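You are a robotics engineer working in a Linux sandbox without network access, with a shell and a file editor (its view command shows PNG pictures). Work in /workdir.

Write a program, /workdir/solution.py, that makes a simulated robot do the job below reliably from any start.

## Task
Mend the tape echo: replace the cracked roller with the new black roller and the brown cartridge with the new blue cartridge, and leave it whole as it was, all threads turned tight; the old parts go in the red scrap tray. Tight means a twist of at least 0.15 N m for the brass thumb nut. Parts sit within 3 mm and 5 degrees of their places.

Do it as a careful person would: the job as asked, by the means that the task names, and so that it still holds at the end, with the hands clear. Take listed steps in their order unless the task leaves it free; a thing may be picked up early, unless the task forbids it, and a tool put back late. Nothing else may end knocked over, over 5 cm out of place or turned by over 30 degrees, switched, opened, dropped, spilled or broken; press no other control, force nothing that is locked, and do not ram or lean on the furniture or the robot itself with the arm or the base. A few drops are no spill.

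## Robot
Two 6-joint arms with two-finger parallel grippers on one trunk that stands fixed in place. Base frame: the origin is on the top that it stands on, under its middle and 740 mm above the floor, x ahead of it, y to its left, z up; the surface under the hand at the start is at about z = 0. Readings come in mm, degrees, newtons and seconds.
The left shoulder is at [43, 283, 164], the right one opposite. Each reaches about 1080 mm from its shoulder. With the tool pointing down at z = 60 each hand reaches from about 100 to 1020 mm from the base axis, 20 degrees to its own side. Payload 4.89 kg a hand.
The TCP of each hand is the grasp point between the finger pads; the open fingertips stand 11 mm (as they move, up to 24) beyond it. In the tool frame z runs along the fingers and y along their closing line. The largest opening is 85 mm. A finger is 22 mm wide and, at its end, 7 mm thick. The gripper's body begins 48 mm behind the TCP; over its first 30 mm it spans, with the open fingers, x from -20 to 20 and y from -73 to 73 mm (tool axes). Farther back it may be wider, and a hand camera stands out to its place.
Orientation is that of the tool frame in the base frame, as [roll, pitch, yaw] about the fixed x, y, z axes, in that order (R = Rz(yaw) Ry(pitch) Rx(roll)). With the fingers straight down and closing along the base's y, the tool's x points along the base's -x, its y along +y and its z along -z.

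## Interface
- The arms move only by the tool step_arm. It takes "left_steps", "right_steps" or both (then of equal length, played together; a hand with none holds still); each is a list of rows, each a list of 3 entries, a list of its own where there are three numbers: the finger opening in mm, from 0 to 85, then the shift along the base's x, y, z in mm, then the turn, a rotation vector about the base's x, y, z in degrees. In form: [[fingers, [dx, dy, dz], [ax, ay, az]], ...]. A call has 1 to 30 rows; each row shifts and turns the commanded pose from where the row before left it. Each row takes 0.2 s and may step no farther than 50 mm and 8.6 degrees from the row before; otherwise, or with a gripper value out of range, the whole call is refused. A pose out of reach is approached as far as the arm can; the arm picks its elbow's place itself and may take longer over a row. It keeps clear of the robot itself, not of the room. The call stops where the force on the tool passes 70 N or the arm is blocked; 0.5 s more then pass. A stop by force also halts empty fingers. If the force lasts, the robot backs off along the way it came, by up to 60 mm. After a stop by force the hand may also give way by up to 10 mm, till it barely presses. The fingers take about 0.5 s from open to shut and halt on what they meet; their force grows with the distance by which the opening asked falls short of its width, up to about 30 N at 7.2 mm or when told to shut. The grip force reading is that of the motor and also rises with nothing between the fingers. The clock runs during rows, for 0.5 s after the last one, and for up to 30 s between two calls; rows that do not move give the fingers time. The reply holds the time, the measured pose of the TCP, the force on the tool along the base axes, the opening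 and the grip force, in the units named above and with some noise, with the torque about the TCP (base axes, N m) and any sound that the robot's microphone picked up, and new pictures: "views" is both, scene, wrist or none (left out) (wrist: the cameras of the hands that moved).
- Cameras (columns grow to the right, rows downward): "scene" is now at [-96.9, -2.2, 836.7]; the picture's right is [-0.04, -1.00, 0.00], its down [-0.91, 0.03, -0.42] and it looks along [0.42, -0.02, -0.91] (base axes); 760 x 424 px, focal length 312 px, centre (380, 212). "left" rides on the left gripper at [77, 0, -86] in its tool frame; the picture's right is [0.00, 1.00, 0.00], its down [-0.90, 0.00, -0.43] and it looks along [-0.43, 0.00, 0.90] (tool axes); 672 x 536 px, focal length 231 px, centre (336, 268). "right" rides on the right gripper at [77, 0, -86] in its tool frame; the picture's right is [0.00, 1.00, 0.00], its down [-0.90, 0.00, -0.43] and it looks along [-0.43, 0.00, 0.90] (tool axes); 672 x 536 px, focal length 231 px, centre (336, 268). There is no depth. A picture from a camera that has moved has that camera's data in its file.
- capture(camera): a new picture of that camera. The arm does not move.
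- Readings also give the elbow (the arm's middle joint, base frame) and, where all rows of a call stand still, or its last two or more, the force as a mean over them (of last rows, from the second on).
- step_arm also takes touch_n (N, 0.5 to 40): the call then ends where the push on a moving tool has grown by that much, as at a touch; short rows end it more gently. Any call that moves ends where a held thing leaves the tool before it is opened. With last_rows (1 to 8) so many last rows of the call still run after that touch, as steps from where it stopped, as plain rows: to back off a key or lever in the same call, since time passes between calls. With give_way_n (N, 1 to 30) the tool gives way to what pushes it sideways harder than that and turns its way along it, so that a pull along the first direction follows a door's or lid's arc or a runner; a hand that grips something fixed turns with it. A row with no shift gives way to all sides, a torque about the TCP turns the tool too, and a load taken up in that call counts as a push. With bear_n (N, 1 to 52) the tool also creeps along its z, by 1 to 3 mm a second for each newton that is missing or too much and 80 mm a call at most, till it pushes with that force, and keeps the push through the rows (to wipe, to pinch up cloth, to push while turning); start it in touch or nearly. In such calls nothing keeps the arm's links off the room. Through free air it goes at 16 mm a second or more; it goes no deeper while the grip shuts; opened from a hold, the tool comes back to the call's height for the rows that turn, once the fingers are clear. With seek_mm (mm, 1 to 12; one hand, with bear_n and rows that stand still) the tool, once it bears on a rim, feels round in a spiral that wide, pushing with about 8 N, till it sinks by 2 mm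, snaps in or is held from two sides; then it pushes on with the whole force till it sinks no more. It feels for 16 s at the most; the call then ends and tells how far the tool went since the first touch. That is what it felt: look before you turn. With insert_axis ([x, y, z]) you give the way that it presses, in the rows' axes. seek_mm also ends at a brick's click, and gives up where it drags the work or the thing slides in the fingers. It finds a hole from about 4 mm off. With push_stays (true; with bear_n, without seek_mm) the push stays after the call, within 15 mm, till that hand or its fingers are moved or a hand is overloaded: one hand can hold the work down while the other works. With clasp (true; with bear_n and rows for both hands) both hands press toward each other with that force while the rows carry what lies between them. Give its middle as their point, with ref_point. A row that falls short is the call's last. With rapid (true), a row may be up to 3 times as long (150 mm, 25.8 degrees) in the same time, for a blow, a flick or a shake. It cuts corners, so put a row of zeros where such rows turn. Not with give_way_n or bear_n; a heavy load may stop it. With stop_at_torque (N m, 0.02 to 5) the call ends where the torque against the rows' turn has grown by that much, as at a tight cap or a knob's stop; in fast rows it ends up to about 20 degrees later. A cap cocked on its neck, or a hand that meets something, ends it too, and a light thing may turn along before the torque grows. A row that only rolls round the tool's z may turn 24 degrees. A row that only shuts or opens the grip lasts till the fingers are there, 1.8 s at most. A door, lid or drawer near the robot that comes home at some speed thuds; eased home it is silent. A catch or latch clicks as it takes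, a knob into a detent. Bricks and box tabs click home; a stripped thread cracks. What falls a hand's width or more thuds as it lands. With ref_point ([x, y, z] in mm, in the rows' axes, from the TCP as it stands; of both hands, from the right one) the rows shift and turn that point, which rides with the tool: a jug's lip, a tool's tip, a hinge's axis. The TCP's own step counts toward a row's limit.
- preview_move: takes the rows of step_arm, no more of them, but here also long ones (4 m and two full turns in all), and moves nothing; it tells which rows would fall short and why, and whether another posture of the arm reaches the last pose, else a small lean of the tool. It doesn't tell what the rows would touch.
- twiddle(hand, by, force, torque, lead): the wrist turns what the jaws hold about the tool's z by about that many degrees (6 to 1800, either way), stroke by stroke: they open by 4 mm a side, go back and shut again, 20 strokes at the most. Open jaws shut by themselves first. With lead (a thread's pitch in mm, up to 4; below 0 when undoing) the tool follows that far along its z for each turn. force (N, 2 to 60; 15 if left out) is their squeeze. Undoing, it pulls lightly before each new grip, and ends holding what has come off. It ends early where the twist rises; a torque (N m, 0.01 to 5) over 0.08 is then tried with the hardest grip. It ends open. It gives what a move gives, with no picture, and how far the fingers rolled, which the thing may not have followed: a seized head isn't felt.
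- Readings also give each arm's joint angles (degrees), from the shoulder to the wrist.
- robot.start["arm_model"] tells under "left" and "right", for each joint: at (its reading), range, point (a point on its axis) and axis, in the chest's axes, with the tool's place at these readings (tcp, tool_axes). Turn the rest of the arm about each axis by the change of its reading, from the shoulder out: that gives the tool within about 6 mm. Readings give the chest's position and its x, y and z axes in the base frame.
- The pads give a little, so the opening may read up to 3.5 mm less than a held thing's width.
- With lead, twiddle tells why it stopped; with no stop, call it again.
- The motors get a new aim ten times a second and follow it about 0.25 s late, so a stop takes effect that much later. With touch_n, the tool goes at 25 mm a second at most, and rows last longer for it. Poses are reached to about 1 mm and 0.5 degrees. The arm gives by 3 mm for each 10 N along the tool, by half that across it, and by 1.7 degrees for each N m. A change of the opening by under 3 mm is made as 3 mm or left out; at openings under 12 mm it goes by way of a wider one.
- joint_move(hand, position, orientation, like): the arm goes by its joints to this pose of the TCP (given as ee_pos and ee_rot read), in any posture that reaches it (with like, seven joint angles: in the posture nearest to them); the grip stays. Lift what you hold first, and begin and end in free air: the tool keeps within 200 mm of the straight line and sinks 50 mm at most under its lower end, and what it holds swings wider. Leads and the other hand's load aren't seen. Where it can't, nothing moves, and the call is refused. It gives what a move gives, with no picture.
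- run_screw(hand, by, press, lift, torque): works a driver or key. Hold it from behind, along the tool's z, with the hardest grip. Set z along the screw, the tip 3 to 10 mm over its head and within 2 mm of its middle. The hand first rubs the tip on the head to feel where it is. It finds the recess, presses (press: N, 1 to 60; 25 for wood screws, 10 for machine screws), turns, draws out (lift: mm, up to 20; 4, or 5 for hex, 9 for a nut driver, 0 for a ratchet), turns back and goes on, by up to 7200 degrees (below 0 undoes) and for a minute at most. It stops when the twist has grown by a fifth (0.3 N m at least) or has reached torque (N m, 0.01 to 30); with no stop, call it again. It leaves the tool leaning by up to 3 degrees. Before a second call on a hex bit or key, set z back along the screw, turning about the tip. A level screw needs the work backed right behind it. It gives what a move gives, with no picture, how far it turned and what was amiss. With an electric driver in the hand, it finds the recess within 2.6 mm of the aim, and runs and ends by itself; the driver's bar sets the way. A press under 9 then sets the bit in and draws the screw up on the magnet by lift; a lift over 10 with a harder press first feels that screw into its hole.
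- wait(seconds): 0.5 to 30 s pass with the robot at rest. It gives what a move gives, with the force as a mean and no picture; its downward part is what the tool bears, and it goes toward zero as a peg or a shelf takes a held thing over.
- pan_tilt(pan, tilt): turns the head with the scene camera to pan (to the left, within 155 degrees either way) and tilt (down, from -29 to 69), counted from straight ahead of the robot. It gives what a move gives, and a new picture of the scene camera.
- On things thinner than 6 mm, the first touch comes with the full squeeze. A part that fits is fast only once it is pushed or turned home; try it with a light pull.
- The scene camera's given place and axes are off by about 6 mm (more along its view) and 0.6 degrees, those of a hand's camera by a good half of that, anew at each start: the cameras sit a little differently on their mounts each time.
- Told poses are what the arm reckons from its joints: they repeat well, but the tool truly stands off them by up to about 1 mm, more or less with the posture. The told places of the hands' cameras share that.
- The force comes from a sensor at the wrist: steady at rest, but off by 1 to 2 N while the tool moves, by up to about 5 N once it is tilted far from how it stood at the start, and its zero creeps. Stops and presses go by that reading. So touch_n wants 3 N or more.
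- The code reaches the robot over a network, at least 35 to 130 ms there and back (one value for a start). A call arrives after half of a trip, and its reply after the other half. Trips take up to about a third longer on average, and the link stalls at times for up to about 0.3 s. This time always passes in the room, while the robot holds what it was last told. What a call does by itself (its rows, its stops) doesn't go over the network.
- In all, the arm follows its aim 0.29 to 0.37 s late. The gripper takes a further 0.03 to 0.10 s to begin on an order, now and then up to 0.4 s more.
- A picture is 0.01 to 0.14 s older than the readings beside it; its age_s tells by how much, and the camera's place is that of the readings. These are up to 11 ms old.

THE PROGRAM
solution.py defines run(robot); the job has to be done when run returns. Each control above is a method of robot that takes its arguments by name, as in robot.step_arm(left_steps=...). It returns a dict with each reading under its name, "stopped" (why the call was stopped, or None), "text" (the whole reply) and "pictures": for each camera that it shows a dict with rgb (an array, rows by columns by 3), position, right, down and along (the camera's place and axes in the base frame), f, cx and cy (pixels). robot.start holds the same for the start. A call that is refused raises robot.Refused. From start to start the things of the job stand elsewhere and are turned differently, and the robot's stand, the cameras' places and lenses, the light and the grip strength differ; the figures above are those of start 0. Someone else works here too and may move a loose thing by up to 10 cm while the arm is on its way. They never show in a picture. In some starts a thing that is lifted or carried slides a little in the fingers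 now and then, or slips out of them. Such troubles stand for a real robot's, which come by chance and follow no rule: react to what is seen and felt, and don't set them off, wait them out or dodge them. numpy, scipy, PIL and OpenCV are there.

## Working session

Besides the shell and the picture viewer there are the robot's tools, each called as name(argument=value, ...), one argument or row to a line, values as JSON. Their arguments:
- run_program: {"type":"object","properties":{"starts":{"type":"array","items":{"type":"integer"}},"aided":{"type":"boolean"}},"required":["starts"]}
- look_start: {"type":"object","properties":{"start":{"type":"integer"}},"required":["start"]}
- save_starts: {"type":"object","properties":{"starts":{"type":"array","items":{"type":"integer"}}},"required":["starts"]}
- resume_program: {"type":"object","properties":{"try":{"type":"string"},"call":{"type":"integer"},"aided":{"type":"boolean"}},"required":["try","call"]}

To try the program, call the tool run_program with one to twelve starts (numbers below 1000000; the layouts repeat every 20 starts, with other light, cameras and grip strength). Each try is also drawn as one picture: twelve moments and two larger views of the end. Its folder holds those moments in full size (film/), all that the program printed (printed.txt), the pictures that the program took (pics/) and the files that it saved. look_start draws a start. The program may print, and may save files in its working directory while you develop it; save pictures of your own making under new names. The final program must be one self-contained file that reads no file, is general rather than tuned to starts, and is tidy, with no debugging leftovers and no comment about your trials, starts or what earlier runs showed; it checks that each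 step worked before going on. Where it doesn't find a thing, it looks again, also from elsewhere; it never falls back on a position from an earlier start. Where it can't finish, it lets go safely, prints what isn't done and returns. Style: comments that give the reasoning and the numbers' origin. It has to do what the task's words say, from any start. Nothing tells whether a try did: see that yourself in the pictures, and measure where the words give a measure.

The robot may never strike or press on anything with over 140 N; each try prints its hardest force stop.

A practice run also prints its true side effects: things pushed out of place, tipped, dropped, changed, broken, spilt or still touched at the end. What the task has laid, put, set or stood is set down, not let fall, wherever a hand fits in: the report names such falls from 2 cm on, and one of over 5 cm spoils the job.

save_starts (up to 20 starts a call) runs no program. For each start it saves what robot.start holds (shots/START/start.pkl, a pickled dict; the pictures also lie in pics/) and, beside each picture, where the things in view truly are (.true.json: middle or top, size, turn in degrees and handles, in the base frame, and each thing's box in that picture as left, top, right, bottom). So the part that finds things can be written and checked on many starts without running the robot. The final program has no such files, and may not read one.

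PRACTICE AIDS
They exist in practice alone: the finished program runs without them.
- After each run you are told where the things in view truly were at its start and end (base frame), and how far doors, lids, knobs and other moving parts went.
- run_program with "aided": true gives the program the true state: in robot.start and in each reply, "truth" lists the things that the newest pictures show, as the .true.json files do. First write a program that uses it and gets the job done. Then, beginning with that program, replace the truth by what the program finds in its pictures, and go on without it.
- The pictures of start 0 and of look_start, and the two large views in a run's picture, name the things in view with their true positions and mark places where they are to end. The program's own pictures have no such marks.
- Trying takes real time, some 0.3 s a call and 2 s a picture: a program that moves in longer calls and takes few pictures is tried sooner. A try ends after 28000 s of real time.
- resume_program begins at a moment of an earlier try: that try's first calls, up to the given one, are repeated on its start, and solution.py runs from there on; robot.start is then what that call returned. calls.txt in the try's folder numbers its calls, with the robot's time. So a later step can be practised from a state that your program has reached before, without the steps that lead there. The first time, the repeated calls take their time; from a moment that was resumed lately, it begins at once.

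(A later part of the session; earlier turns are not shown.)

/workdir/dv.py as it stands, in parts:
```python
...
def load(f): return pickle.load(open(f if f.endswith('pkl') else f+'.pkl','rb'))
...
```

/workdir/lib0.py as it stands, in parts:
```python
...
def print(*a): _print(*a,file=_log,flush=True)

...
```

```bash
cd /workdir && cat lib0.py | head -120; cat e13.py; cat v/all.txt | head -40; ls runs
```

```text
import numpy as np, cv2, json, pickle
from scipy.spatial.transform import Rotation as Rot

_log=open('log.txt','w')
_print=print
def print(*a): _print(*a,file=_log,flush=True)

def down(yaw=0., pitch=0.):
    """tool down; yaw about base z, 0 = camera toward the robot; pitch>0 swings fingers forward"""
    return Rot.from_euler('z', yaw, degrees=True) * Rot.from_euler('y', -pitch, degrees=True) * Rot.from_euler('xyz', [180, 0, 180], degrees=True)

class B:
    def __init__(s, robot):
        s.r = robot; s.last = robot.start
        s.grip = {h: 0 if robot.start[h+'_grasp_force']>5 else min(85, robot.start[h+'_width']) for h in ('left','right')}
        s.tr = robot.start.get('truth'); s.cmd={}; s.sync('left'); s.sync('right')
    def sync(s,h): s.cmd[h]=(s.pos(h), s.rot(h))
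    def pos(s, h): return np.array(s.last[h+'_ee_pos'], float)
    def rot(s, h): return Rot.from_euler('xyz', s.last[h+'_ee_rot'], degrees=True)
    def show(s, h, tag=''):
        l = s.last
        print(tag, h, 't', l['time_s'], l[h+'_ee_pos'], l[h+'_ee_rot'], 'F', l[h+'_contact_force'], 'T', l[h+'_wrist_torque'], 'w', l[h+'_width'], l[h+'_grasp_force'], 'stop', str(l['stopped'])[:100])
        extra = [x for x in l['text'].split('\n') if not x.startswith(('left_','right_','time_s','chest','head pan','left joints','right joints','stopped in'))]
        if extra: print('     >>', extra)
    def step(s, h, rows, **k):
        s.last = s.r.step_arm(**{h+'_steps': rows}, **k)
        p,R=s.cmd[h]
        for r in rows: p=p+np.array(r[1]); R=Rot.from_rotvec(r[2],degrees=True)*R
        s.cmd[h]=(p,R)
        if 'out of reach' in s.last['text']: s.show(h); raise SystemExit
        if s.last['stopped'] or 'bear_n' in k or 'give_way_n' in k: s.sync(h)
        return s.last
    def go(s, h, p=None, R=None, g=None, v=45., tag='', still=0, **k):
        if g is not None: s.grip[h] = g
        d = np.zeros(3) if p is None else np.array(p, float) - s.cmd[h][0]
        a = np.zeros(3) if R is None else (R * s.cmd[h][1].inv()).as_rotvec(degrees=True)
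        n = int(max(1, np.ceil(np.linalg.norm(d)/v), np.ceil(np.linalg.norm(a)/8.)))
        rows = [[s.grip[h], (d/n).tolist(), (a/n).tolist()]]*n + [[s.grip[h],[0,0,0],[0,0,0]]]*still
        while rows:
            s.step(h, rows[:30], **k); rows = rows[30:]
            if s.last['stopped']: break
        s.show(h, 'go '+tag)
    def rel(s, h, d, **k): s.go(h, s.cmd[h][0]+np.array(d, float), **k)
    def hand(s, h, g, tag=''):
        s.grip[h] = g; s.step(h, [[g,[0,0,0],[0,0,0]]]*3); s.show(h, 'hand '+tag)
    def snap(s, cam, name):
        r = s.r.capture(camera=cam); s.tr = r.get('truth')
        p = r['pictures'][cam]
        pickle.dump(dict(pic=p, read={k: v for k, v in s.last.items() if k != 'pictures'}, truth=r.get('truth')), open(name+'.pkl', 'wb'))
        cv2.imwrite(name+'.png', p['rgb'][..., ::-1])
        return r
    def truth(s, name):
        return [t for t in (s.tr or []) if name in t['name']]

    def tw(s, h, **k):
        s.last = s.r.twiddle(hand=h, **k); s.grip[h] = 0 if s.last[h+'_grasp_force']>5 else min(85, s.last[h+'_width']); s.sync(h); s.show(h, 'twiddle %s' % k)
    def pt(s, *names):
        for t in (s.tr or []):
            if any(n in t['name'] for n in names): print('    T', t)
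    def play(s,h,amp=2.5,tag=''):
        p0=s.cmd[h][0].copy()
        for ax in (np.array([.9945,-.1045,0]),np.array([.1045,.9945,0])):
            o=[]
            for sg in (1,-1):
                d=p0+sg*amp*ax-s.cmd[h][0]
                s.step(h,[[s.grip[h],(d/4).tolist(),[0,0,0]]]*4+[[s.grip[h],[0,0,0],[0,0,0]]]*2)
                o.append((round(float((s.pos(h)-p0)@ax),2), round(float(np.array(s.last[h+'_contact_force'])@ax),1)))
            print('   play',tag,o)
        s.go(h,p0,v=1,still=1)
    def roll(s,h,deg,dz=0,step=20,**k):
        n=int(np.ceil(abs(deg)/step)); 
        s.step(h,[[s.grip[h],[0,0,dz/n],[0,0,deg/n]]]*n,**k); s.show(h,'roll %s'%deg); print('     j6',s.last[h+'_joint angles'][-1], s.last.get(h+" joints allow a turn about the tool's z of"))

    def fetch(s,h,name,z,g,near=None,yaw=None):
        for i in range(4):
            s.snap(h,'f'); ts=s.truth(name)
            if not ts: s.snap('scene','f'); ts=s.truth(name)
            t=min(ts,key=lambda t:t['centre'][2]); c=np.array(t['centre'])
            if np.linalg.norm((c-s.pos(h))[:2])<2 and i: break
            s.go(h,[c[0],c[1],max(s.pos(h)[2],z+40)],down(t['yaw']+90 if yaw is None else yaw),g=g); s.go(h,[c[0],c[1],z+40])
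        s.go(h,[c[0],c[1],z],v=20,still=1); s.hand(h,0)
        if s.last[h+'_width']<5: raise SystemExit
def run(robot):
    b = B(robot); L='left'; Rr='right'
    t=b.truth('green tape')[0]; c=np.array(t['centre'][:2]+[0.]); psi=t['yaw']+90
    rng=np.random.default_rng(int(c[0]*7+abs(c[1])))
    E=Rot.from_euler('z',psi,degrees=True)
    def P(u,v,z): return c+E.apply([u,v,z])
    def j6(h): return b.last[h+'_joint angles'][-1]
    b.go(Rr,[b.pos(Rr)[0],b.pos(Rr)[1],450]); b.go(Rr,[330,-600,500]); b.go(L,[b.pos(L)[0],b.pos(L)[1],450]); b.go(L,[430,330,560],still=1); b.snap('scene','s_scene'); b.snap(L,'s_left0')
    b.go(L,[c[0]+80,c[1],400],still=1); b.snap(L,'s_left1')
    for i,(p,y,pt) in enumerate([(P(50,0,240),0,0),(P(10,30,210),90,0),(P(10,-30,210),-90,0),(P(-10,0,200),0,20),(P(80,0,200),0,-20)]):
        b.go(L,p,down(psi+y,pt),still=1); b.snap(L,'cal%d'%i)
    def unscrew(v):
        n=P(28,v,142.5)
        b.go(L,n+[0,0,50],down(psi),g=40); b.roll(L,-160-j6(L)); b.go(L,n,still=1)
        for k in range(10):
            b.grip[L]=0
            b.step(L,[[0,[0,0,0],[0,0,0]]]+[[0,[0,0,.05],[0,0,320/14]]]*14+[[0,[0,0,2],[0,0,0]]]+[[0,[0,0,0],[0,0,0]]]*3); b.show(L,'pull')
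            if b.last['left_contact_force'][2]>-2.5: break
            b.step(L,[[0,[0,0,-2],[0,0,0]],[36,[0,0,0],[0,0,0]]]+[[36,[0,0,0],[0,0,-320/14]]]*14)
        b.rel(L,[0,0,25],v=8); b.roll(L,-90); b.go(L,None,down(psi))
    def drop(y,z,pitch,name,x=440):
        b.snap(L,'held_'+name)
        b.go(L,[x,c[1]+y,b.cmd[L][0][2]],v=30)
        if pitch: b.go(L,[x-30,c[1]+y,170],down(-90)); b.go(L,None,down(-90,pitch)); b.go(L,[x-30,c[1]+y,z],v=30); b.hand(L,70); b.go(L,[x-30,c[1]+y,190]); b.go(L,None,down(-90)); b.go(L,None,down(psi))
        else: b.step(L,[[70,[0,-15,0],[0,0,0]]]*3); b.grip[L]=70; b.show(L,'drop')
    unscrew(85); drop(130,0,0,'nut1')
    unscrew(-85); drop(-90,70,rng.uniform(60,85),'nut2')
    b.go(L,P(28,0,190),down(psi),g=45); b.go(L,P(28,0,143),still=1); b.hand(L,0); b.rel(L,[0,0,58],v=8,still=1); b.snap(L,'held_cover')
    if b.last['left_width']>5: b.go(L,[420,c[1]+520,201],v=25); b.step(L,[[70,[0,15,0],[0,0,0]]]*3); b.grip[L]=70
    b.go(L,P(28,0,200),down(psi),g=34,still=1); b.snap(L,'open0')
    b.go(L,P(11,-38,160),still=1); b.snap(L,'open1'); b.go(L,P(11,-38,122),still=1); b.hand(L,0); b.rel(L,[0,0,12],v=1.5); b.rel(L,[0,0,35],still=1); drop(40,70,rng.choice([0,80]),'cap')
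    b.go(L,P(11,-38,170),down(psi),g=40); b.go(L,P(11,-38,108.5),still=1); b.hand(L,0); b.rel(L,[0,0,62],v=8,still=1); drop(-10,0,0,'old')
    b.go(L,P(28,32,170),down(psi),g=62); b.go(L,P(28,32,108),still=1); b.hand(L,0); b.rel(L,[0,0,62],v=8,still=1); drop(-150,80,rng.choice([0,0,85]),'brown',x=430)
    b.go(L,P(28,0,200),down(psi),g=85,still=1); b.snap(L,'open2')
    b.go(L,[430,330,560],down(0),still=1); b.snap(L,'d_left0'); b.go(L,[420,c[1],400],still=1); b.snap(L,'d_left1')
    things={}
    for i,y in enumerate((130,0,-130)):
        b.go(L,[440,c[1]+y,250],still=1); b.snap(L,'d_mid%d'%i)
        for t in b.tr:
            if 'centre' in t and any(k in t['name'] for k in ('nut','cap','roller','cartridge','cover')): things[(t['name'],tuple(np.round(np.array(t['centre'])/8)))]=t
    b.go(L,[420,c[1]+480,300],still=1); b.snap(L,'d_mid3')
    for t in b.truth('cover'): things[(t['name'],tuple(np.round(np.array(t['centre'])/8)))]=t
    for i,t in enumerate(things.values()):
        p=np.array(t['centre']); print('THING',i,t)
        if np.hypot(p[0]-60,p[1]-420)<230 or p[0]>520: continue
        z=p[2]+(170 if 'cover' in t['name'] else 110); z=max(z,170 if np.abs(E.inv().apply(p-c))[0]<190 and np.abs(E.inv().apply(p-c))[1]<200 else 0)
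        b.go(L,[p[0],p[1],max(z,b.cmd[L][0][2],190)])
        for k,(dx,dy) in enumerate(((15,40),(15,-40))):
            b.go(L,[p[0]+dx,p[1]+dy,z],still=1); b.snap(L,'c%d_%d'%(i,k))
        b.go(L,[p[0],p[1],190])
== 0 [512.0, 228.9, 379.2] [180.0, 0.0, 179.9] [541.6, -144.7, 317.6] [179.9, 0.0, 179.9] [-2.1, 65.0] [-96.9  -2.2 836.7] 312.4 231.0 231.0 [0.0, 0.0, 164.1] [60.0, 420.0, 0.0] [60.0, -420.0, 0.0]
    board [347, 288, 4] -97.0 | cartridge [300, 354, 17] -74.0 t11| echo [259, 18, 65] -96.0 | leaflet [580, 30, 133] -90.0 | napkin [582, 412, 18]  | roller [379, 260, 15] -101.0 | t-shirt [566, -347, 34]  | tray [314, -225, 13] -99.0 
== 1 [557.2, 66.5, 385.3] [180.0, 0.0, 180.0] [576.8, -444.1, 322.0] [180.0, 0.1, -180.0] [-4.3, 64.5] [-96.2  -4.8 837.3] 337.1 231.0 231.0 [-0.0, -0.2, 163.9] [60.0, 420.0, 0.0] [60.0, -420.0, 0.0]
    cartridge [316, 256, 18] -9.0 | echo [268, -62, 65] -102.0 | leaflet [530, -70, 133] -90.0 | napkin [532, 312, 18]  | roller [335, 162, 15] 32.0 | t-shirt [516, -447, 34]  
== 2 [492.9, 268.1, 391.7] [-180.0, 0.0, 180.0] [547.5, -280.9, 393.7] [-180.0, 0.0, 179.9] [-11.2, 63.3] [-95.8 -12.6 838.6] 296.1 231.0 231.0 [-0.2, 0.1, 164.0] [60.0, 420.0, 0.0] [60.0, -420.0, 0.0]
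    board [403, 280, 4] -93.0 | cartridge [453, 232, 18] -48.0 t12| echo [253, 31, 65] -100.0 | leaflet [631, 32, 133] -90.0 | napkin [632, 412, 18]  | roller [367, 203, 13] 81.0 t39| t-shirt [616, -347, 34]  | tray [435, -223, 13] -95.0 
== 3 [501.9, 250.8, 370.0] [-180.0, -0.1, -180.0] [574.2, -260.0, 373.1] [-179.9, 0.0, 179.9] [-17.4, 56.3] [-89.5 -22.2 847.1] 304.7 231.0 231.0 [0.1, 0.1, 163.8] [60.0, 420.0, 0.0] [60.0, -420.0, 0.0]
    board [351, 285, 4] -86.0 | cartridge [322, 325, 18] -105.0 | echo [286, 31, 65] -93.0 | leaflet [585, 51, 133] -90.0 | napkin [582, 412, 18]  | roller [402, 259, 15] 96.0 | t-shirt [566, -347, 34]  | tray [323, -228, 13] -117.0 
== 4 [531.7, 177.5, 358.8] [-179.9, 0.0, 179.9] [528.0, -311.5, 333.5] [-180.0, 0.0, -180.0] [6.8, 67.6] [-100.8    7.1  833.9] 323.1 231.0 231.0 [-0.0, -0.1, 163.8] [60.0, 420.0, 0.0] [60.0, -420.0, 0.0]
    board [345, 232, 4] -87.0 | cartridge [331, 314, 17] -102.0 t13| echo [208, -31, 65] -79.0 | leaflet [580, -20, 133] -90.0 | napkin [582, 362, 18]  | roller [331, 163, 15] -176.0 | t-shirt [566, -397, 34]  | tray [331, -275, 13] -90.0 
== 5 [465.4, 94.1, 370.0] [-180.0, 0.0, 179.9] [589.5, -508.3, 338.0] [180.0, 0.0, 179.9] [-16.0, 65.9] [-100.4  -17.   835.8] 253.0 231.0 231.0 [-0.0, 0.2, 164.0] [60.0, 420.0, 0.0] [60.0, -420.0, 0.0]
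    board [432, 185, 4] -96.0 | cartridge [252, 256, 10] -20.0 | echo [235, -68, 65] -98.0 | leaflet [633, -68, 133] -92.0 | napkin [632, 312, 18]  | roller [444, 103, 12] 172.0 t32| t-shirt [616, -447, 34]  
== 6 [388.6, -17.3, 362.4] [-180.0, 0.1, 179.9] [506.9, -391.2, 320.2] [-179.9, 0.0, 179.9] [-9.7, 62.2] [-94.2 -11.3 839.8] 331.1 231.0 231.0 [-0.1, -0.1, 164.2] [60.0, 420.0, 0.0] [60.0, -420.0, 0.0]
    board [331, 187, 4] -93.0 | cartridge [350, 256, 18] 15.0 | echo [184, -76, 65] -97.0 | leaflet [533, -65, 133] -90.0 | roller [276, 169, 13] 20.0 t42| t-shirt [516, -447, 34]  | tray [307, -326, 13] -78.0 
== 7 [546.9, 125.1, 354.3] [-179.9, 0.0, -180.0] [567.7, -373.2, 313.9] [-179.8, 0.0, 180.0] [-11.7, 63.5] [-96.3 -13.2 838.3] 329.3 231.0 231.0 [0.1, -0.0, 163.9] [60.0, 420.0, 0.0] [60.0, -420.0, 0.0]
    board [415, 186, 4] -93.0 | cartridge [422, 255, 18] -59.0 | echo [266, -68, 65] -95.0 | leaflet [630, -77, 133] -90.0 | napkin [632, 312, 18]  | roller [366, 185, 15] -91.0 | t-shirt [616, -447, 34]  | tray [400, -330, 13] -79.0 
== 8 [466.0, 90.0, 369.9] [179.9, -0.1, 179.9] [558.6, -380.5, 318.0] [-179.9, 0.1, -180.0] [-7.0, 63.4] [-95.3  -7.9 838.5] 327.3 231.0 231.0 [-0.2, -0.2, 164.1] [60.0, 420.0, 0.0] [60.0, -420.0, 0.0]
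    board [400, 180, 4] -90.0 | cartridge [443, 242, 18] 14.0 | echo [225, -59, 65] -99.0 | leaflet [631, -75, 133] -92.0 | napkin [632, 312, 18]  | roller [364, 161, 15] 144.0 | t-shirt [616, -447, 34]  | tray [400, -321, 13] -112.0 
== 9 [473.6, 34.6, 390.5] [180.0, 0.0, 180.0] [591.8, -389.8, 359.9] [-179.9, 0.1, 179.8] [-5.2, 59.8] [-90.4  -6.3 842.8] 306.6 231.0 231.0 [-0.3, -0.3, 164.0] [60.0, 420.0, 0.0] [60.0, -420.0, 0.0]
    board [370, 177, 4] -96.0 | cartridge [393, 232, 18] 169.0 | echo [242, -60, 65] -88.0 | leaflet [633, -78, 133] -91.0 | roller [408, 124, 15] -78.0 | t-shirt [616, -447, 34]  | tray [380, -320, 13] -105.0 
== 10 [560.8, 20.5, 325.2] [180.0, 0.0, -180.0] [485.7, -497.4, 351.6] [179.9, 0.0, 179.9] [-5.4, 60.7] [-91.4  -6.5 841.4] 330.5 231.0 231.0 [-0.1, -0.1, 164.1] [60.0, 420.0, 0.0] [60.0, -420.0, 0.0]
    board [296, 183, 4] -81.0 | cartridge [312, 245, 18] 133.0 | echo [178, -78, 65] -82.0 | leaflet [530, -70, 133] -90.0 | napkin [532, 312, 18]  | roller [272, 168, 15] 73.0 | t-shirt [516, -447, 34]  | tray [326, -326, 13] -102.0 
== 11 [462.8, 316.9, 420.5] [-180.0, 0.0, 180.0] [456.8, -129.3, 414.7] [180.0, 0.0, 179.9] [2.7, 64.8] [-96.7   3.1 836.9] 283.2 231.0 231.0 [0.1, -0.1, 164.2] [60.0, 420.0, 0.0] [60.0, -420.0, 0.0]
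    board [309, 290, 4] -86.0 | cartridge [260, 340, 18] 73.0 | echo [178, 37, 65] -78.0 | leaflet [530, 0, 133] -88.0 | napkin [532, 412, 18]  | roller [355, 310, 15] -171.0 | t-shirt [516, -347, 34]  | tray [294, -219, 13] -96.0 
== 12 [564.9, 307.4, 364.3] [-180.0, 0.1, 180.0] [466.2, -92.3, 371.1] [-180.0, 0.1, 180.0] [-3.4, 69.2] [-102.7   -3.4  832.3] 284.7 231.0 231.0 [-0.1, -0.1, 164.1] [60.0, 420.0, 0.0] [60.0, -420.0, 0.0]
    cartridge [243, 353, 16] 75.0 t9| echo [189, 36, 65] -77.0 | leaflet [430, 30, 133] -90.0 | napkin [432, 412, 18]  | roller [215, 283, 15] 73.0 | t-shirt [416, -347, 34]  
== 13 [463.8, 101.5, 362.9] [-180.0, 0.0, -180.0] [591.2, -264.0, 320.6] [180.0, 0.0, -180.0] [-3.6, 62.8] [-94.1  -4.2 839.2] 282.9 231.0 231.0 [0.0, -0.1, 163.9] [60.0, 420.0, 0.0] [60.0, -420.0, 0.0]
    board [300, 230, 4] -90.0 | cartridge [356, 171, 17] 103.0 t11| echo [199, -3, 65] -87.0 | leaflet [536, -46, 133] -91.0 | napkin [532, 362, 18]  | roller [254, 168, 15] -36.0 | t-shirt [516, -397, 34]  | tray [343, -252, 13] -87.0 
== 14 [447.9, 158.1, 414.2] [-180.0, 0.0, 180.0] [515.9, -219.5, 405.8] [180.0, 0.1, 180.0] [-9.9, 66.3] [-99.6 -10.5 835.3] 314.9 231.0 231.0 [0.1, -0.1, 163.9] [60.0, 420.0, 0.0] [60.0, -420.0, 0.0]
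    cartridge [202, 284, 18] 34.0 | echo [249, -13, 65] -95.0 | leaflet [480, -20, 133] -90.0 | napkin [482, 362, 18]  | roller [250, 185, 15] -90.0 | t-shirt [466, -397, 34]  
== 15 [465.2, 95.9, 413.3] [180.0, 0.0, 180.0] [494.7, -372.8, 400.0] [-180.0, 0.0, -180.0] [-3.7, 66.4] [-98.9  -4.  835.2] 291.4 231.0 231.0 [0.1, -0.1, 164.0] [60.0, 420.0, 0.0] [60.0, -420.0, 0.0]
    board [377, 226, 4] -90.0 | cartridge [343, 253, 18] -54.0 | echo [235, -26, 65] -101.0 | leaflet [580, -20, 133] -90.0 | roller [368, 160, 15] -45.0 | t-shirt [566, -397, 34]  | tray [347, -279, 13] -103.0 
== 16 [561.1, 380.1, 345.2] [-179.9, 0.0, 179.9] [534.8, -168.5, 320.3] [179.9, 0.0, 179.9] [-5.3, 69.9] [-103.9   -5.2  831.6] 327.0 231.0 231.0 [0.0, 0.0, 164.0] [60.0, 420.0, 0.0] [60.0, -420.0, 0.0]
    cartridge [215, 355, 18] -16.0 | echo [183, 46, 65] -88.0 | leaflet [435, 0, 133] -89.0 | napkin [432, 412, 18]  | roller [194, 260, 15] -3.0 | t-shirt [416, -347, 34]  | tray [222, -210, 13] -101.0 
== 17 [500.6, 425.2, 313.4] [-180.0, 0.0, 179.9] [471.0, -56.5, 415.4] [180.0, 0.0, 180.0] [0.9, 66.2] [-98.4   1.  835.4] 318.0 231.0 231.0 [-0.1, -0.1, 164.0] [60.0, 420.0, 0.0] [60.0, -420.0, 0.0]
    board [244, 328, 4] -87.0 | cartridge [262, 357, 18] -102.0 | echo [233, 85, 65] -84.0 | leaflet [482, 68, 133] -90.0 | napkin [482, 462, 18]  | roller [301, 282, 13] -121.0 t40
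== 18 [549.5, 110.4, 316.3] [-180.0, -0.1, -180.0] [553.7, -497.1, 410.3] [180.0, 0.0, -180.0] [-4.5, 67.0] [-99.7  -4.8 834.6] 280.1 231.0 231.0 [0.0, 0.0, 163.9] [60.0, 420.0, 0.0] [60.0, -420.0, 0.0]
    board [318, 179, 4] -94.0 | cartridge [312, 230, 18] -74.0 | echo [195, -53, 65] -91.0 | leaflet [532, -110, 133] -91.0 | napkin [532, 312, 18]  | roller [300, 125, 15] 27.0 | t-shirt [516, -447, 34]  
== 19 [548.2, 118.2, 340.2] [180.0, 0.0, -180.0] [549.4, -477.1, 372.3] [179.9, 0.0, 180.0] [-2.7, 64.4] [-96.1  -3.1 837.4] 259.4 231.0 231.0 [0.0, 0.1, 163.9] [60.0, 420.0, 0.0] [60.0, -420.0, 0.0]
    board [413, 178, 4] -77.0 | cartridge [388, 223, 18] 86.0 | echo [242, -67, 65] -91.0 | leaflet [630, -70, 133] -90.0 | napkin [632, 312, 18]  | roller [418, 112, 15] -5.0 | t-shirt [616, -447, 34]  | tray [392, -314, 13] -81.0 
002_start0
003_start0
004_start0
005_start0
006_start0
007_start0
008_start0
009_start0
010_start0
011_start0
012_start0
013_start0
014_start0
015_start0
016_start0
017_start0
018_start0
019_start12
019_start15
019_start2
019_start5
020_start1
021_start22
021_start25
021_start27
021_start28
021_start29
021_start39
021_start42
021_start45
```

View /workdir/start0/pics/000_scene.png

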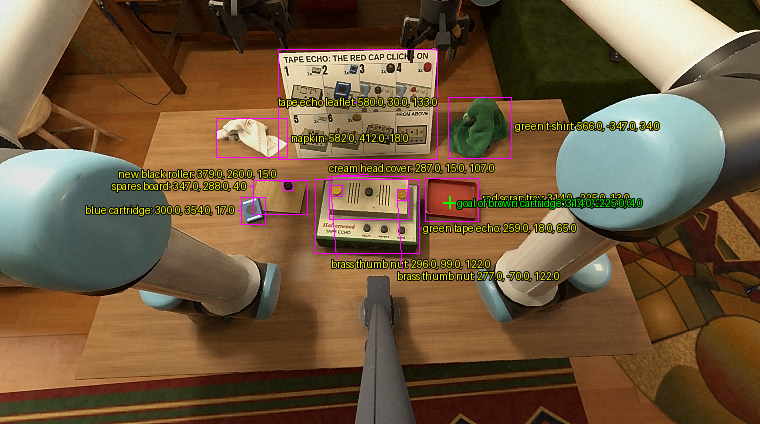

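```bash
cd /workdir && ls runs/021_start27 runs/019_start2 runs/021_start22 | head -150; cat mont.py; cat t5.py | head -60
```

```text
runs/019_start2:
black0.pkl
black0.png
blue0.pkl
blue0.png
cal_left0.pkl
cal_left0.png
cal_left1.pkl
cal_left1.png
cal_left2.pkl
cal_left2.png
cal_left3.pkl
cal_left3.png
cal_left4.pkl
cal_left4.png
cal_left5.pkl
cal_left5.png
cal_left6.pkl
cal_left6.png
cal_right0.pkl
cal_right0.png
cal_right1.pkl
cal_right1.png
cal_right2.pkl
cal_right2.png
cal_right3.pkl
cal_right3.png
cal_right4.pkl
cal_right4.png
cal_right5.pkl
cal_right5.png
cal_right6.pkl
cal_right6.png
calls.txt
film
film.png
log.txt
nut0.pkl
nut0.png
nut1.pkl
nut1.png
nut2.pkl
nut2.png
nut3.pkl
nut3.png
nut4.pkl
nut4.png
nut5.pkl
nut5.png
nut6.pkl
nut6.png
pics
printed.txt
s_left0.pkl
s_left0.png
s_left1.pkl
s_left1.png
s_left2.pkl
s_left2.png
s_right0.pkl
s_right0.png
s_right1.pkl
s_right1.png
s_right2.pkl
s_right2.png
s_scene.pkl
s_scene.png
solution.py

runs/021_start22:
cal0.pkl
cal0.png
cal1.pkl
cal1.png
calls.txt
film
film.png
log.txt
pics
printed.txt
s_left0.pkl
s_left0.png
s_left1.pkl
s_left1.png
s_scene.pkl
s_scene.png
solution.py

runs/021_start27:
cal0.pkl
cal0.png
cal1.pkl
cal1.png
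cal2.pkl
cal2.png
cal3.pkl
cal3.png
cal4.pkl
cal4.png
calls.txt
film
film.png
held_nut1.pkl
held_nut1.png
log.txt
pics
printed.txt
s_left0.pkl
s_left0.png
s_left1.pkl
s_left1.png
s_scene.pkl
s_scene.png
solution.py
import sys,cv2,numpy as np
# usage: mont.py out cols scale [rot] files...
out,cols,sc=sys.argv[1],int(sys.argv[2]),float(sys.argv[3]); fs=sys.argv[4:]
rot=False; crop=None
while fs[0]=='rot' or fs[0].startswith('crop='):
    if fs[0]=='rot': rot=True
    else: crop=[int(x) for x in fs[0][5:].split(',')]
    fs=fs[1:]
ims=[]
for f in fs:
    im=cv2.imread(f)
    if crop: im=im[crop[1]:crop[3],crop[0]:crop[2]]
    if rot: im=im[::-1,::-1]
    im=cv2.resize(im,None,fx=sc,fy=sc,interpolation=cv2.INTER_CUBIC if sc>=1 else cv2.INTER_AREA)
    cv2.putText(im,'/'.join(f.split('/')[1:])[-40:],(5,16),0,.5,(0,255,255),1); ims.append(im)
H=max(i.shape[0] for i in ims); W=max(i.shape[1] for i in ims)
ims=[cv2.copyMakeBorder(i,0,H-i.shape[0],0,W-i.shape[1],0) for i in ims]
while len(ims)%cols: ims.append(ims[0]*0)
cv2.imwrite(out,np.vstack([np.hstack(ims[i:i+cols]) for i in range(0,len(ims),cols)]))
from dv import *
import types,time
st=pickle.load(open('shots/9/start.pkl','rb')); rb=types.SimpleNamespace(start=st)
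for h in ('left','right'):
    a=Arm(rb,h); print(h,a.axes[[0,5]],untwist(inv(a.pose)@a.forward(a.joints)[0]))
    for f in sorted(glob.glob('runs/019_start2/cal_%s?.pkl'%h))+glob.glob('runs/021_start29/held_*.pkl')[:2]:
        r=load(f)['read']; T=tool(r,h); t=time.time(); q=a.solve(T); print(None if q is None else q-np.array(r[h+'_joint angles'])[a.driven], round(time.time()-t,4))
a=Arm(rb,'left'); T=shift(411,-151,136)@turn(Z,-90)@turn(Y,-79)@DOWN; q=a.solve(T); print(q, a.link_points(q)[-14:])
```

```bash
cd /workdir && python3 mont.py v/a.png 2 1.2 rot runs/019_start2/s_left0.png runs/019_start2/s_left1.png runs/019_start2/black0.png runs/019_start2/blue0.png; ls runs/016_start0 runs/017_start0 runs/018_start0 runs/015_start0 | grep -v png | tr '\n' ' '
```

```text
runs/015_start0: c1.pkl c2.pkl calls.txt f.pkl film log.txt pics printed.txt solution.py  runs/016_start0: c1.pkl c2.pkl calls.txt f.pkl film log.txt pics printed.txt solution.py  runs/017_start0: calls.txt f.pkl film log.txt pics printed.txt solution.py  runs/018_start0: c2.pkl c3.pkl c4.pkl c5.pkl c6.pkl calls.txt f.pkl film log.txt pics printed.txt solution.py u0.pkl u1.pkl 
```

View /workdir/v/a.png

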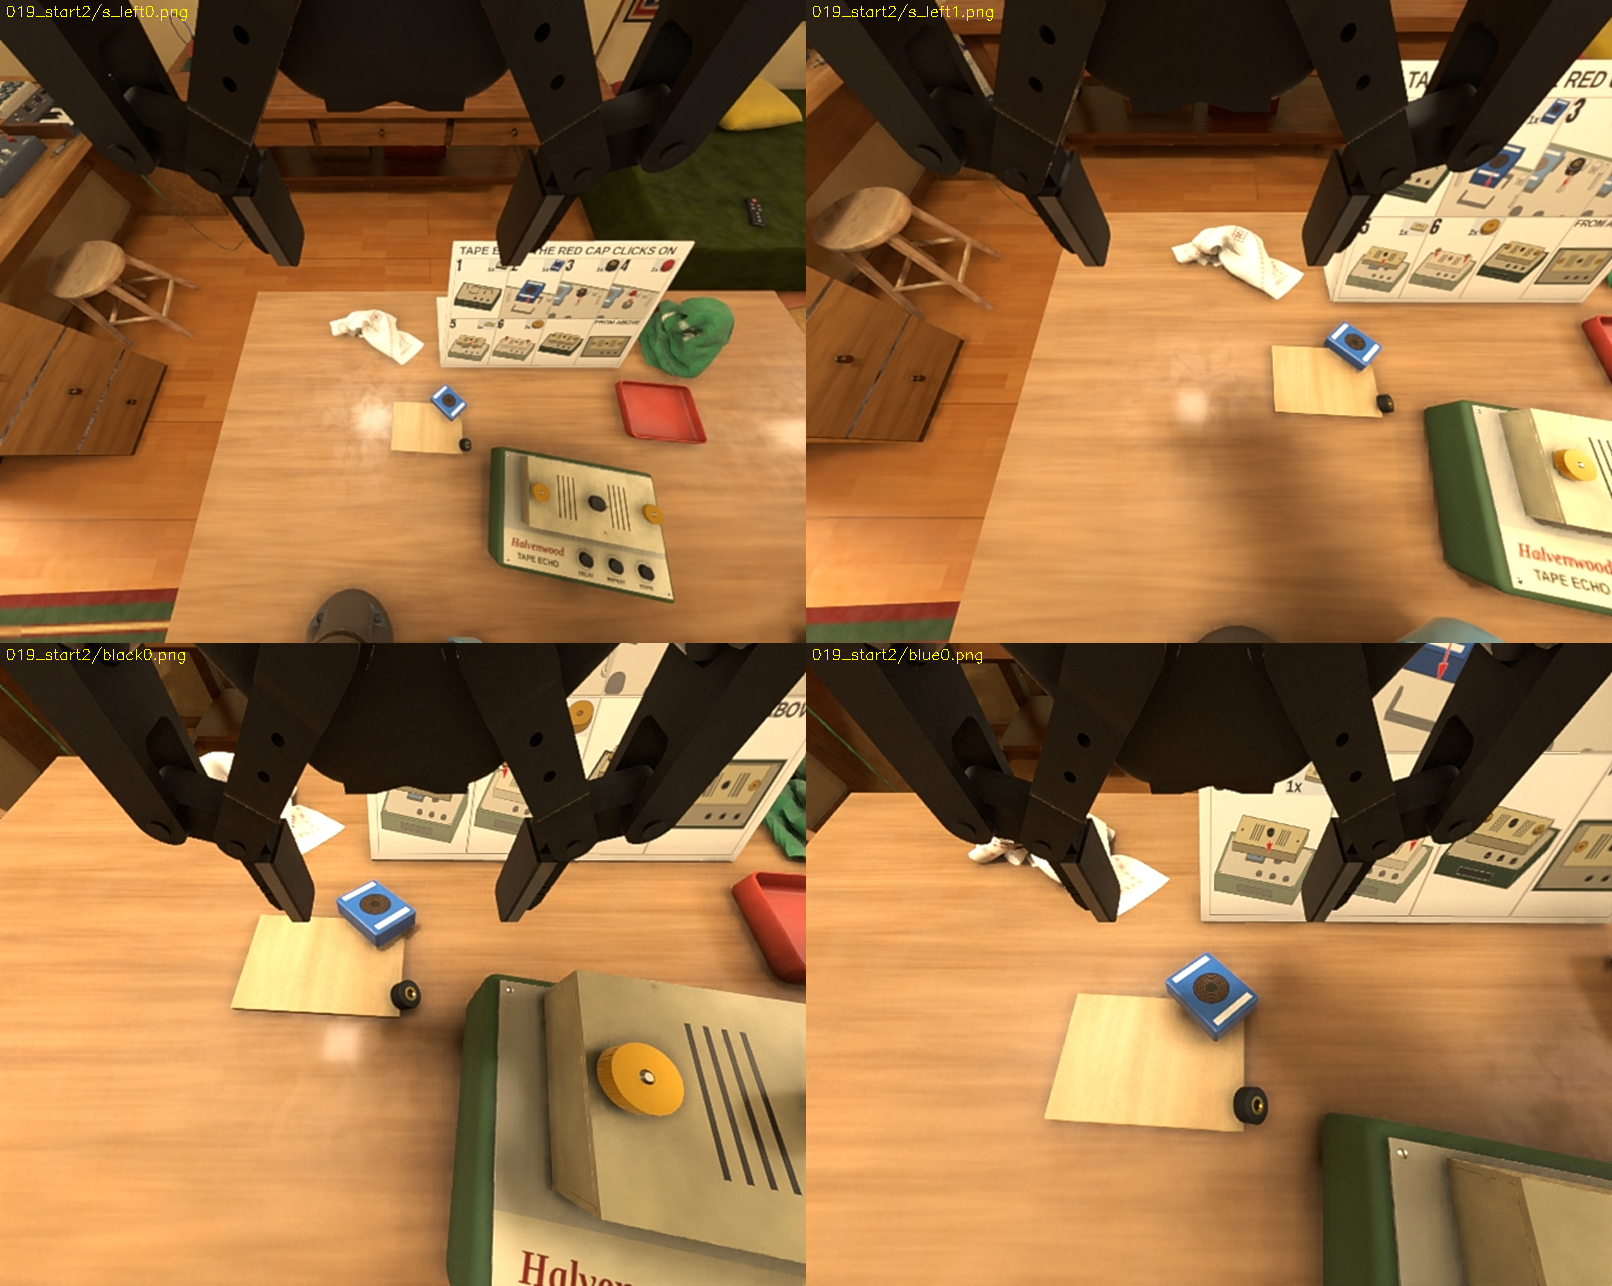

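```bash
cd /workdir && python3 -c "
from dv import *
seen={}
for f in sorted(glob.glob('runs/0[01]*_start0/*.pkl')):
    d=load(f)
    for t in d['truth'] or []:
        k=t['name']
        if k not in seen: seen[k]=1; print(f,t)
"; ls runs/00[4-9]_start0/*.png runs/01[0-4]_start0/*.png | grep -v film | sed 's/runs.//' | tr '\n' ' '
```

```text
004_start0/a0.png 004_start0/a1.png 004_start0/a2.png 004_start0/a3.png 004_start0/a4.png 005_start0/a0.png 005_start0/a1.png 006_start0/a0.png 006_start0/a1.png 006_start0/a2.png 006_start0/cover0.png 006_start0/cover1.png 006_start0/cover2.png 006_start0/held_nut.png 006_start0/nut_table.png 006_start0/nut_table2.png 006_start0/stud.png 007_start0/c0.png 007_start0/c1.png 007_start0/c10.png 007_start0/c11.png 007_start0/c12.png 007_start0/c13.png 007_start0/c2.png 007_start0/c3.png 007_start0/c4.png 007_start0/c5.png 007_start0/c6.png 007_start0/c7.png 007_start0/c8.png 007_start0/c9.png 008_start0/c0.png 009_start0/c0.png 009_start0/c1.png 009_start0/i0.png 009_start0/i1.png 009_start0/i2.png 009_start0/i3.png 009_start0/i4.png 009_start0/i5.png 009_start0/i6.png 010_start0/b0.png 010_start0/b1.png 010_start0/b2.png 010_start0/b3.png 010_start0/b4.png 010_start0/e1.png 010_start0/e2.png 010_start0/e3.png 010_start0/e4.png 010_start0/e5.png 010_start0/k0.png 010_start0/k1.png 010_start0/k2.png 010_start0/k3.png 010_start0/k4.png 010_start0/k5.png 010_start0/r0.png 010_start0/r1.png 010_start0/r2.png 010_start0/r3.png 011_start0/n0.png 011_start0/n1.png 011_start0/n10.png 011_start0/n11.png 011_start0/n12.png 011_start0/n13.png 011_start0/n14.png 011_start0/n15.png 011_start0/n2.png 011_start0/n3.png 011_start0/n4.png 011_start0/n5.png 011_start0/n6.png 011_start0/n7.png 011_start0/n8.png 011_start0/n9.png 012_start0/c0.png 012_start0/c1.png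 012_start0/c2.png 012_start0/c3.png 012_start0/c4.png 012_start0/c5.png 012_start0/c6.png 012_start0/u0.png 012_start0/u1.png 012_start0/u2.png 012_start0/u3.png 012_start0/u40.png 012_start0/u41.png 012_start0/u42.png 012_start0/u43.png 012_start0/u44.png 012_start0/u45.png 012_start0/u46.png 012_start0/u47.png 012_start0/u48.png 012_start0/u5.png 013_start0/f.png 014_start0/f.png Traceback (most recent call last):
  File "<string>", line 6, in <module>
    for t in d['truth'] or []:
             ~^^^^^^^^^
KeyError: 'truth'
```

```bash
cd /workdir && python3 -c "
from dv import *
seen={}
for f in sorted(glob.glob('runs/0[01]*_start0/*.pkl')):
    d=load(f)
    for t in d.get('truth') or []:
        k=t['name']
        if k not in seen: seen[k]=1; print(f[5:8],t)
"; python3 mont.py v/a.png 4 1 rot crop=136,100,536,500 runs/009_start0/i0.png runs/009_start0/i2.png runs/009_start0/i5.png runs/010_start0/k0.png runs/010_start0/k2.png runs/010_start0/k4.png runs/010_start0/r0.png runs/010_start0/r2.png runs/010_start0/b2.png runs/010_start0/e2.png runs/010_start0/e4.png runs/006_start0/held_nut.png runs/006_start0/nut_table.png runs/006_start0/stud.png runs/008_start0/c0.png runs/011_start0/n3.png
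```

```text
003 {'name': 'green tape echo', 'centre': [259.0, 18.0, 65.0], 'size': [270.0, 180.0, 130.0], 'yaw': -96.0, 'tilt': 0, 'foot_top_z': [0.0, 130.0]}
003 {'name': 'new black roller', 'centre': [379.0, 260.0, 15.0], 'size': [25.0, 24.0, 13.0], 'yaw': -101.0, 'tilt': 0, 'foot_top_z': [8.0, 21.0]}
003 {'name': 'blue cartridge', 'centre': [300.0, 354.0, 17.0], 'size': [50.0, 66.0, 20.0], 'yaw': -74.0, 'tilt': 11, 'foot_top_z': [0.0, 35.0]}
003 {'name': 'cream head cover', 'centre': [287.0, 15.0, 107.0], 'size': [200.0, 100.0, 54.0], 'yaw': -96.0, 'tilt': 0, 'foot_top_z': [80.0, 134.0]}
003 {'name': 'brass thumb nut', 'centre': [296.0, 99.0, 122.0], 'size': [26.0, 26.0, 13.0], 'yaw': -96.0, 'tilt': 0, 'foot_top_z': [116.0, 129.0]}
003 {'name': 'scrap tray', 'top': [314.0, -225.0, 4.0], 'size': [144.0, 114.0], 'yaw': -99.0}
003 {'name': 'spares board', 'centre': [347.0, 288.0, 4.0], 'size': [150.0, 100.0, 8.0], 'yaw': -97.0, 'tilt': 0, 'foot_top_z': [0.0, 8.0]}
003 {'name': 'napkin', 'centre': [582.0, 412.0, 18.0], 'corners': [[546.0, 280.0, 1.0], [606.0, 521.0, 1.0], [606.0, 521.0, 1.0], [491.0, 337.0, 5.0]], 'top_z': 58.0, 'own_corners': [[606.0, 521.0, 1.0], [562.0, 439.0, 2.0], [546.0, 280.0, 1.0], [634.0, 389.0, 1.0]], 'lies_open': 0.26}
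003 {'name': 'green t-shirt', 'centre': [566.0, -347.0, 34.0], 'corners': [[556.0, -456.0, 9.0], [668.0, -371.0, 2.0], [491.0, -244.0, 6.0], [459.0, -328.0, 13.0]], 'top_z': 120.0, 'own_corners': [[497.0, -347.0, 2.0], [554.0, -347.0, 1.0], [594.0, -441.0, 1.0], [507.0, -265.0, 5.0]], 'lies_open': 0.21, 'neck': [657.0, -353.0, 2.0]}
003 {'name': 'red scrap tray', 'centre': [314.0, -225.0, 13.0], 'size': [150.0, 120.0, 25.0], 'yaw': -99.0, 'tilt': 0, 'foot_top_z': [0.0, 25.0]}
003 {'name': 'tape echo leaflet', 'centre': [580.0, 30.0, 133.0], 'size': [420.0, 193.0, 265.0], 'yaw': -90.0, 'tilt': 0, 'foot_top_z': [0.0, 265.0]}
009 {'name': 'red roller cap', 'centre': [265.0, -21.0, 102.0], 'size': [16.0, 16.0, 11.0], 'yaw': -96.0, 'tilt': 0, 'foot_top_z': [97.0, 108.0]}
009 {'name': 'cracked roller', 'centre': [265.0, -21.0, 90.0], 'size': [25.0, 24.0, 13.0], 'yaw': -96.0, 'tilt': 0, 'foot_top_z': [83.0, 96.0]}
009 {'name': 'brown cartridge', 'centre': [289.0, 47.0, 90.0], 'size': [50.0, 66.0, 20.0], 'yaw': -96.0, 'tilt': 0, 'foot_top_z': [80.0, 100.0]}
```

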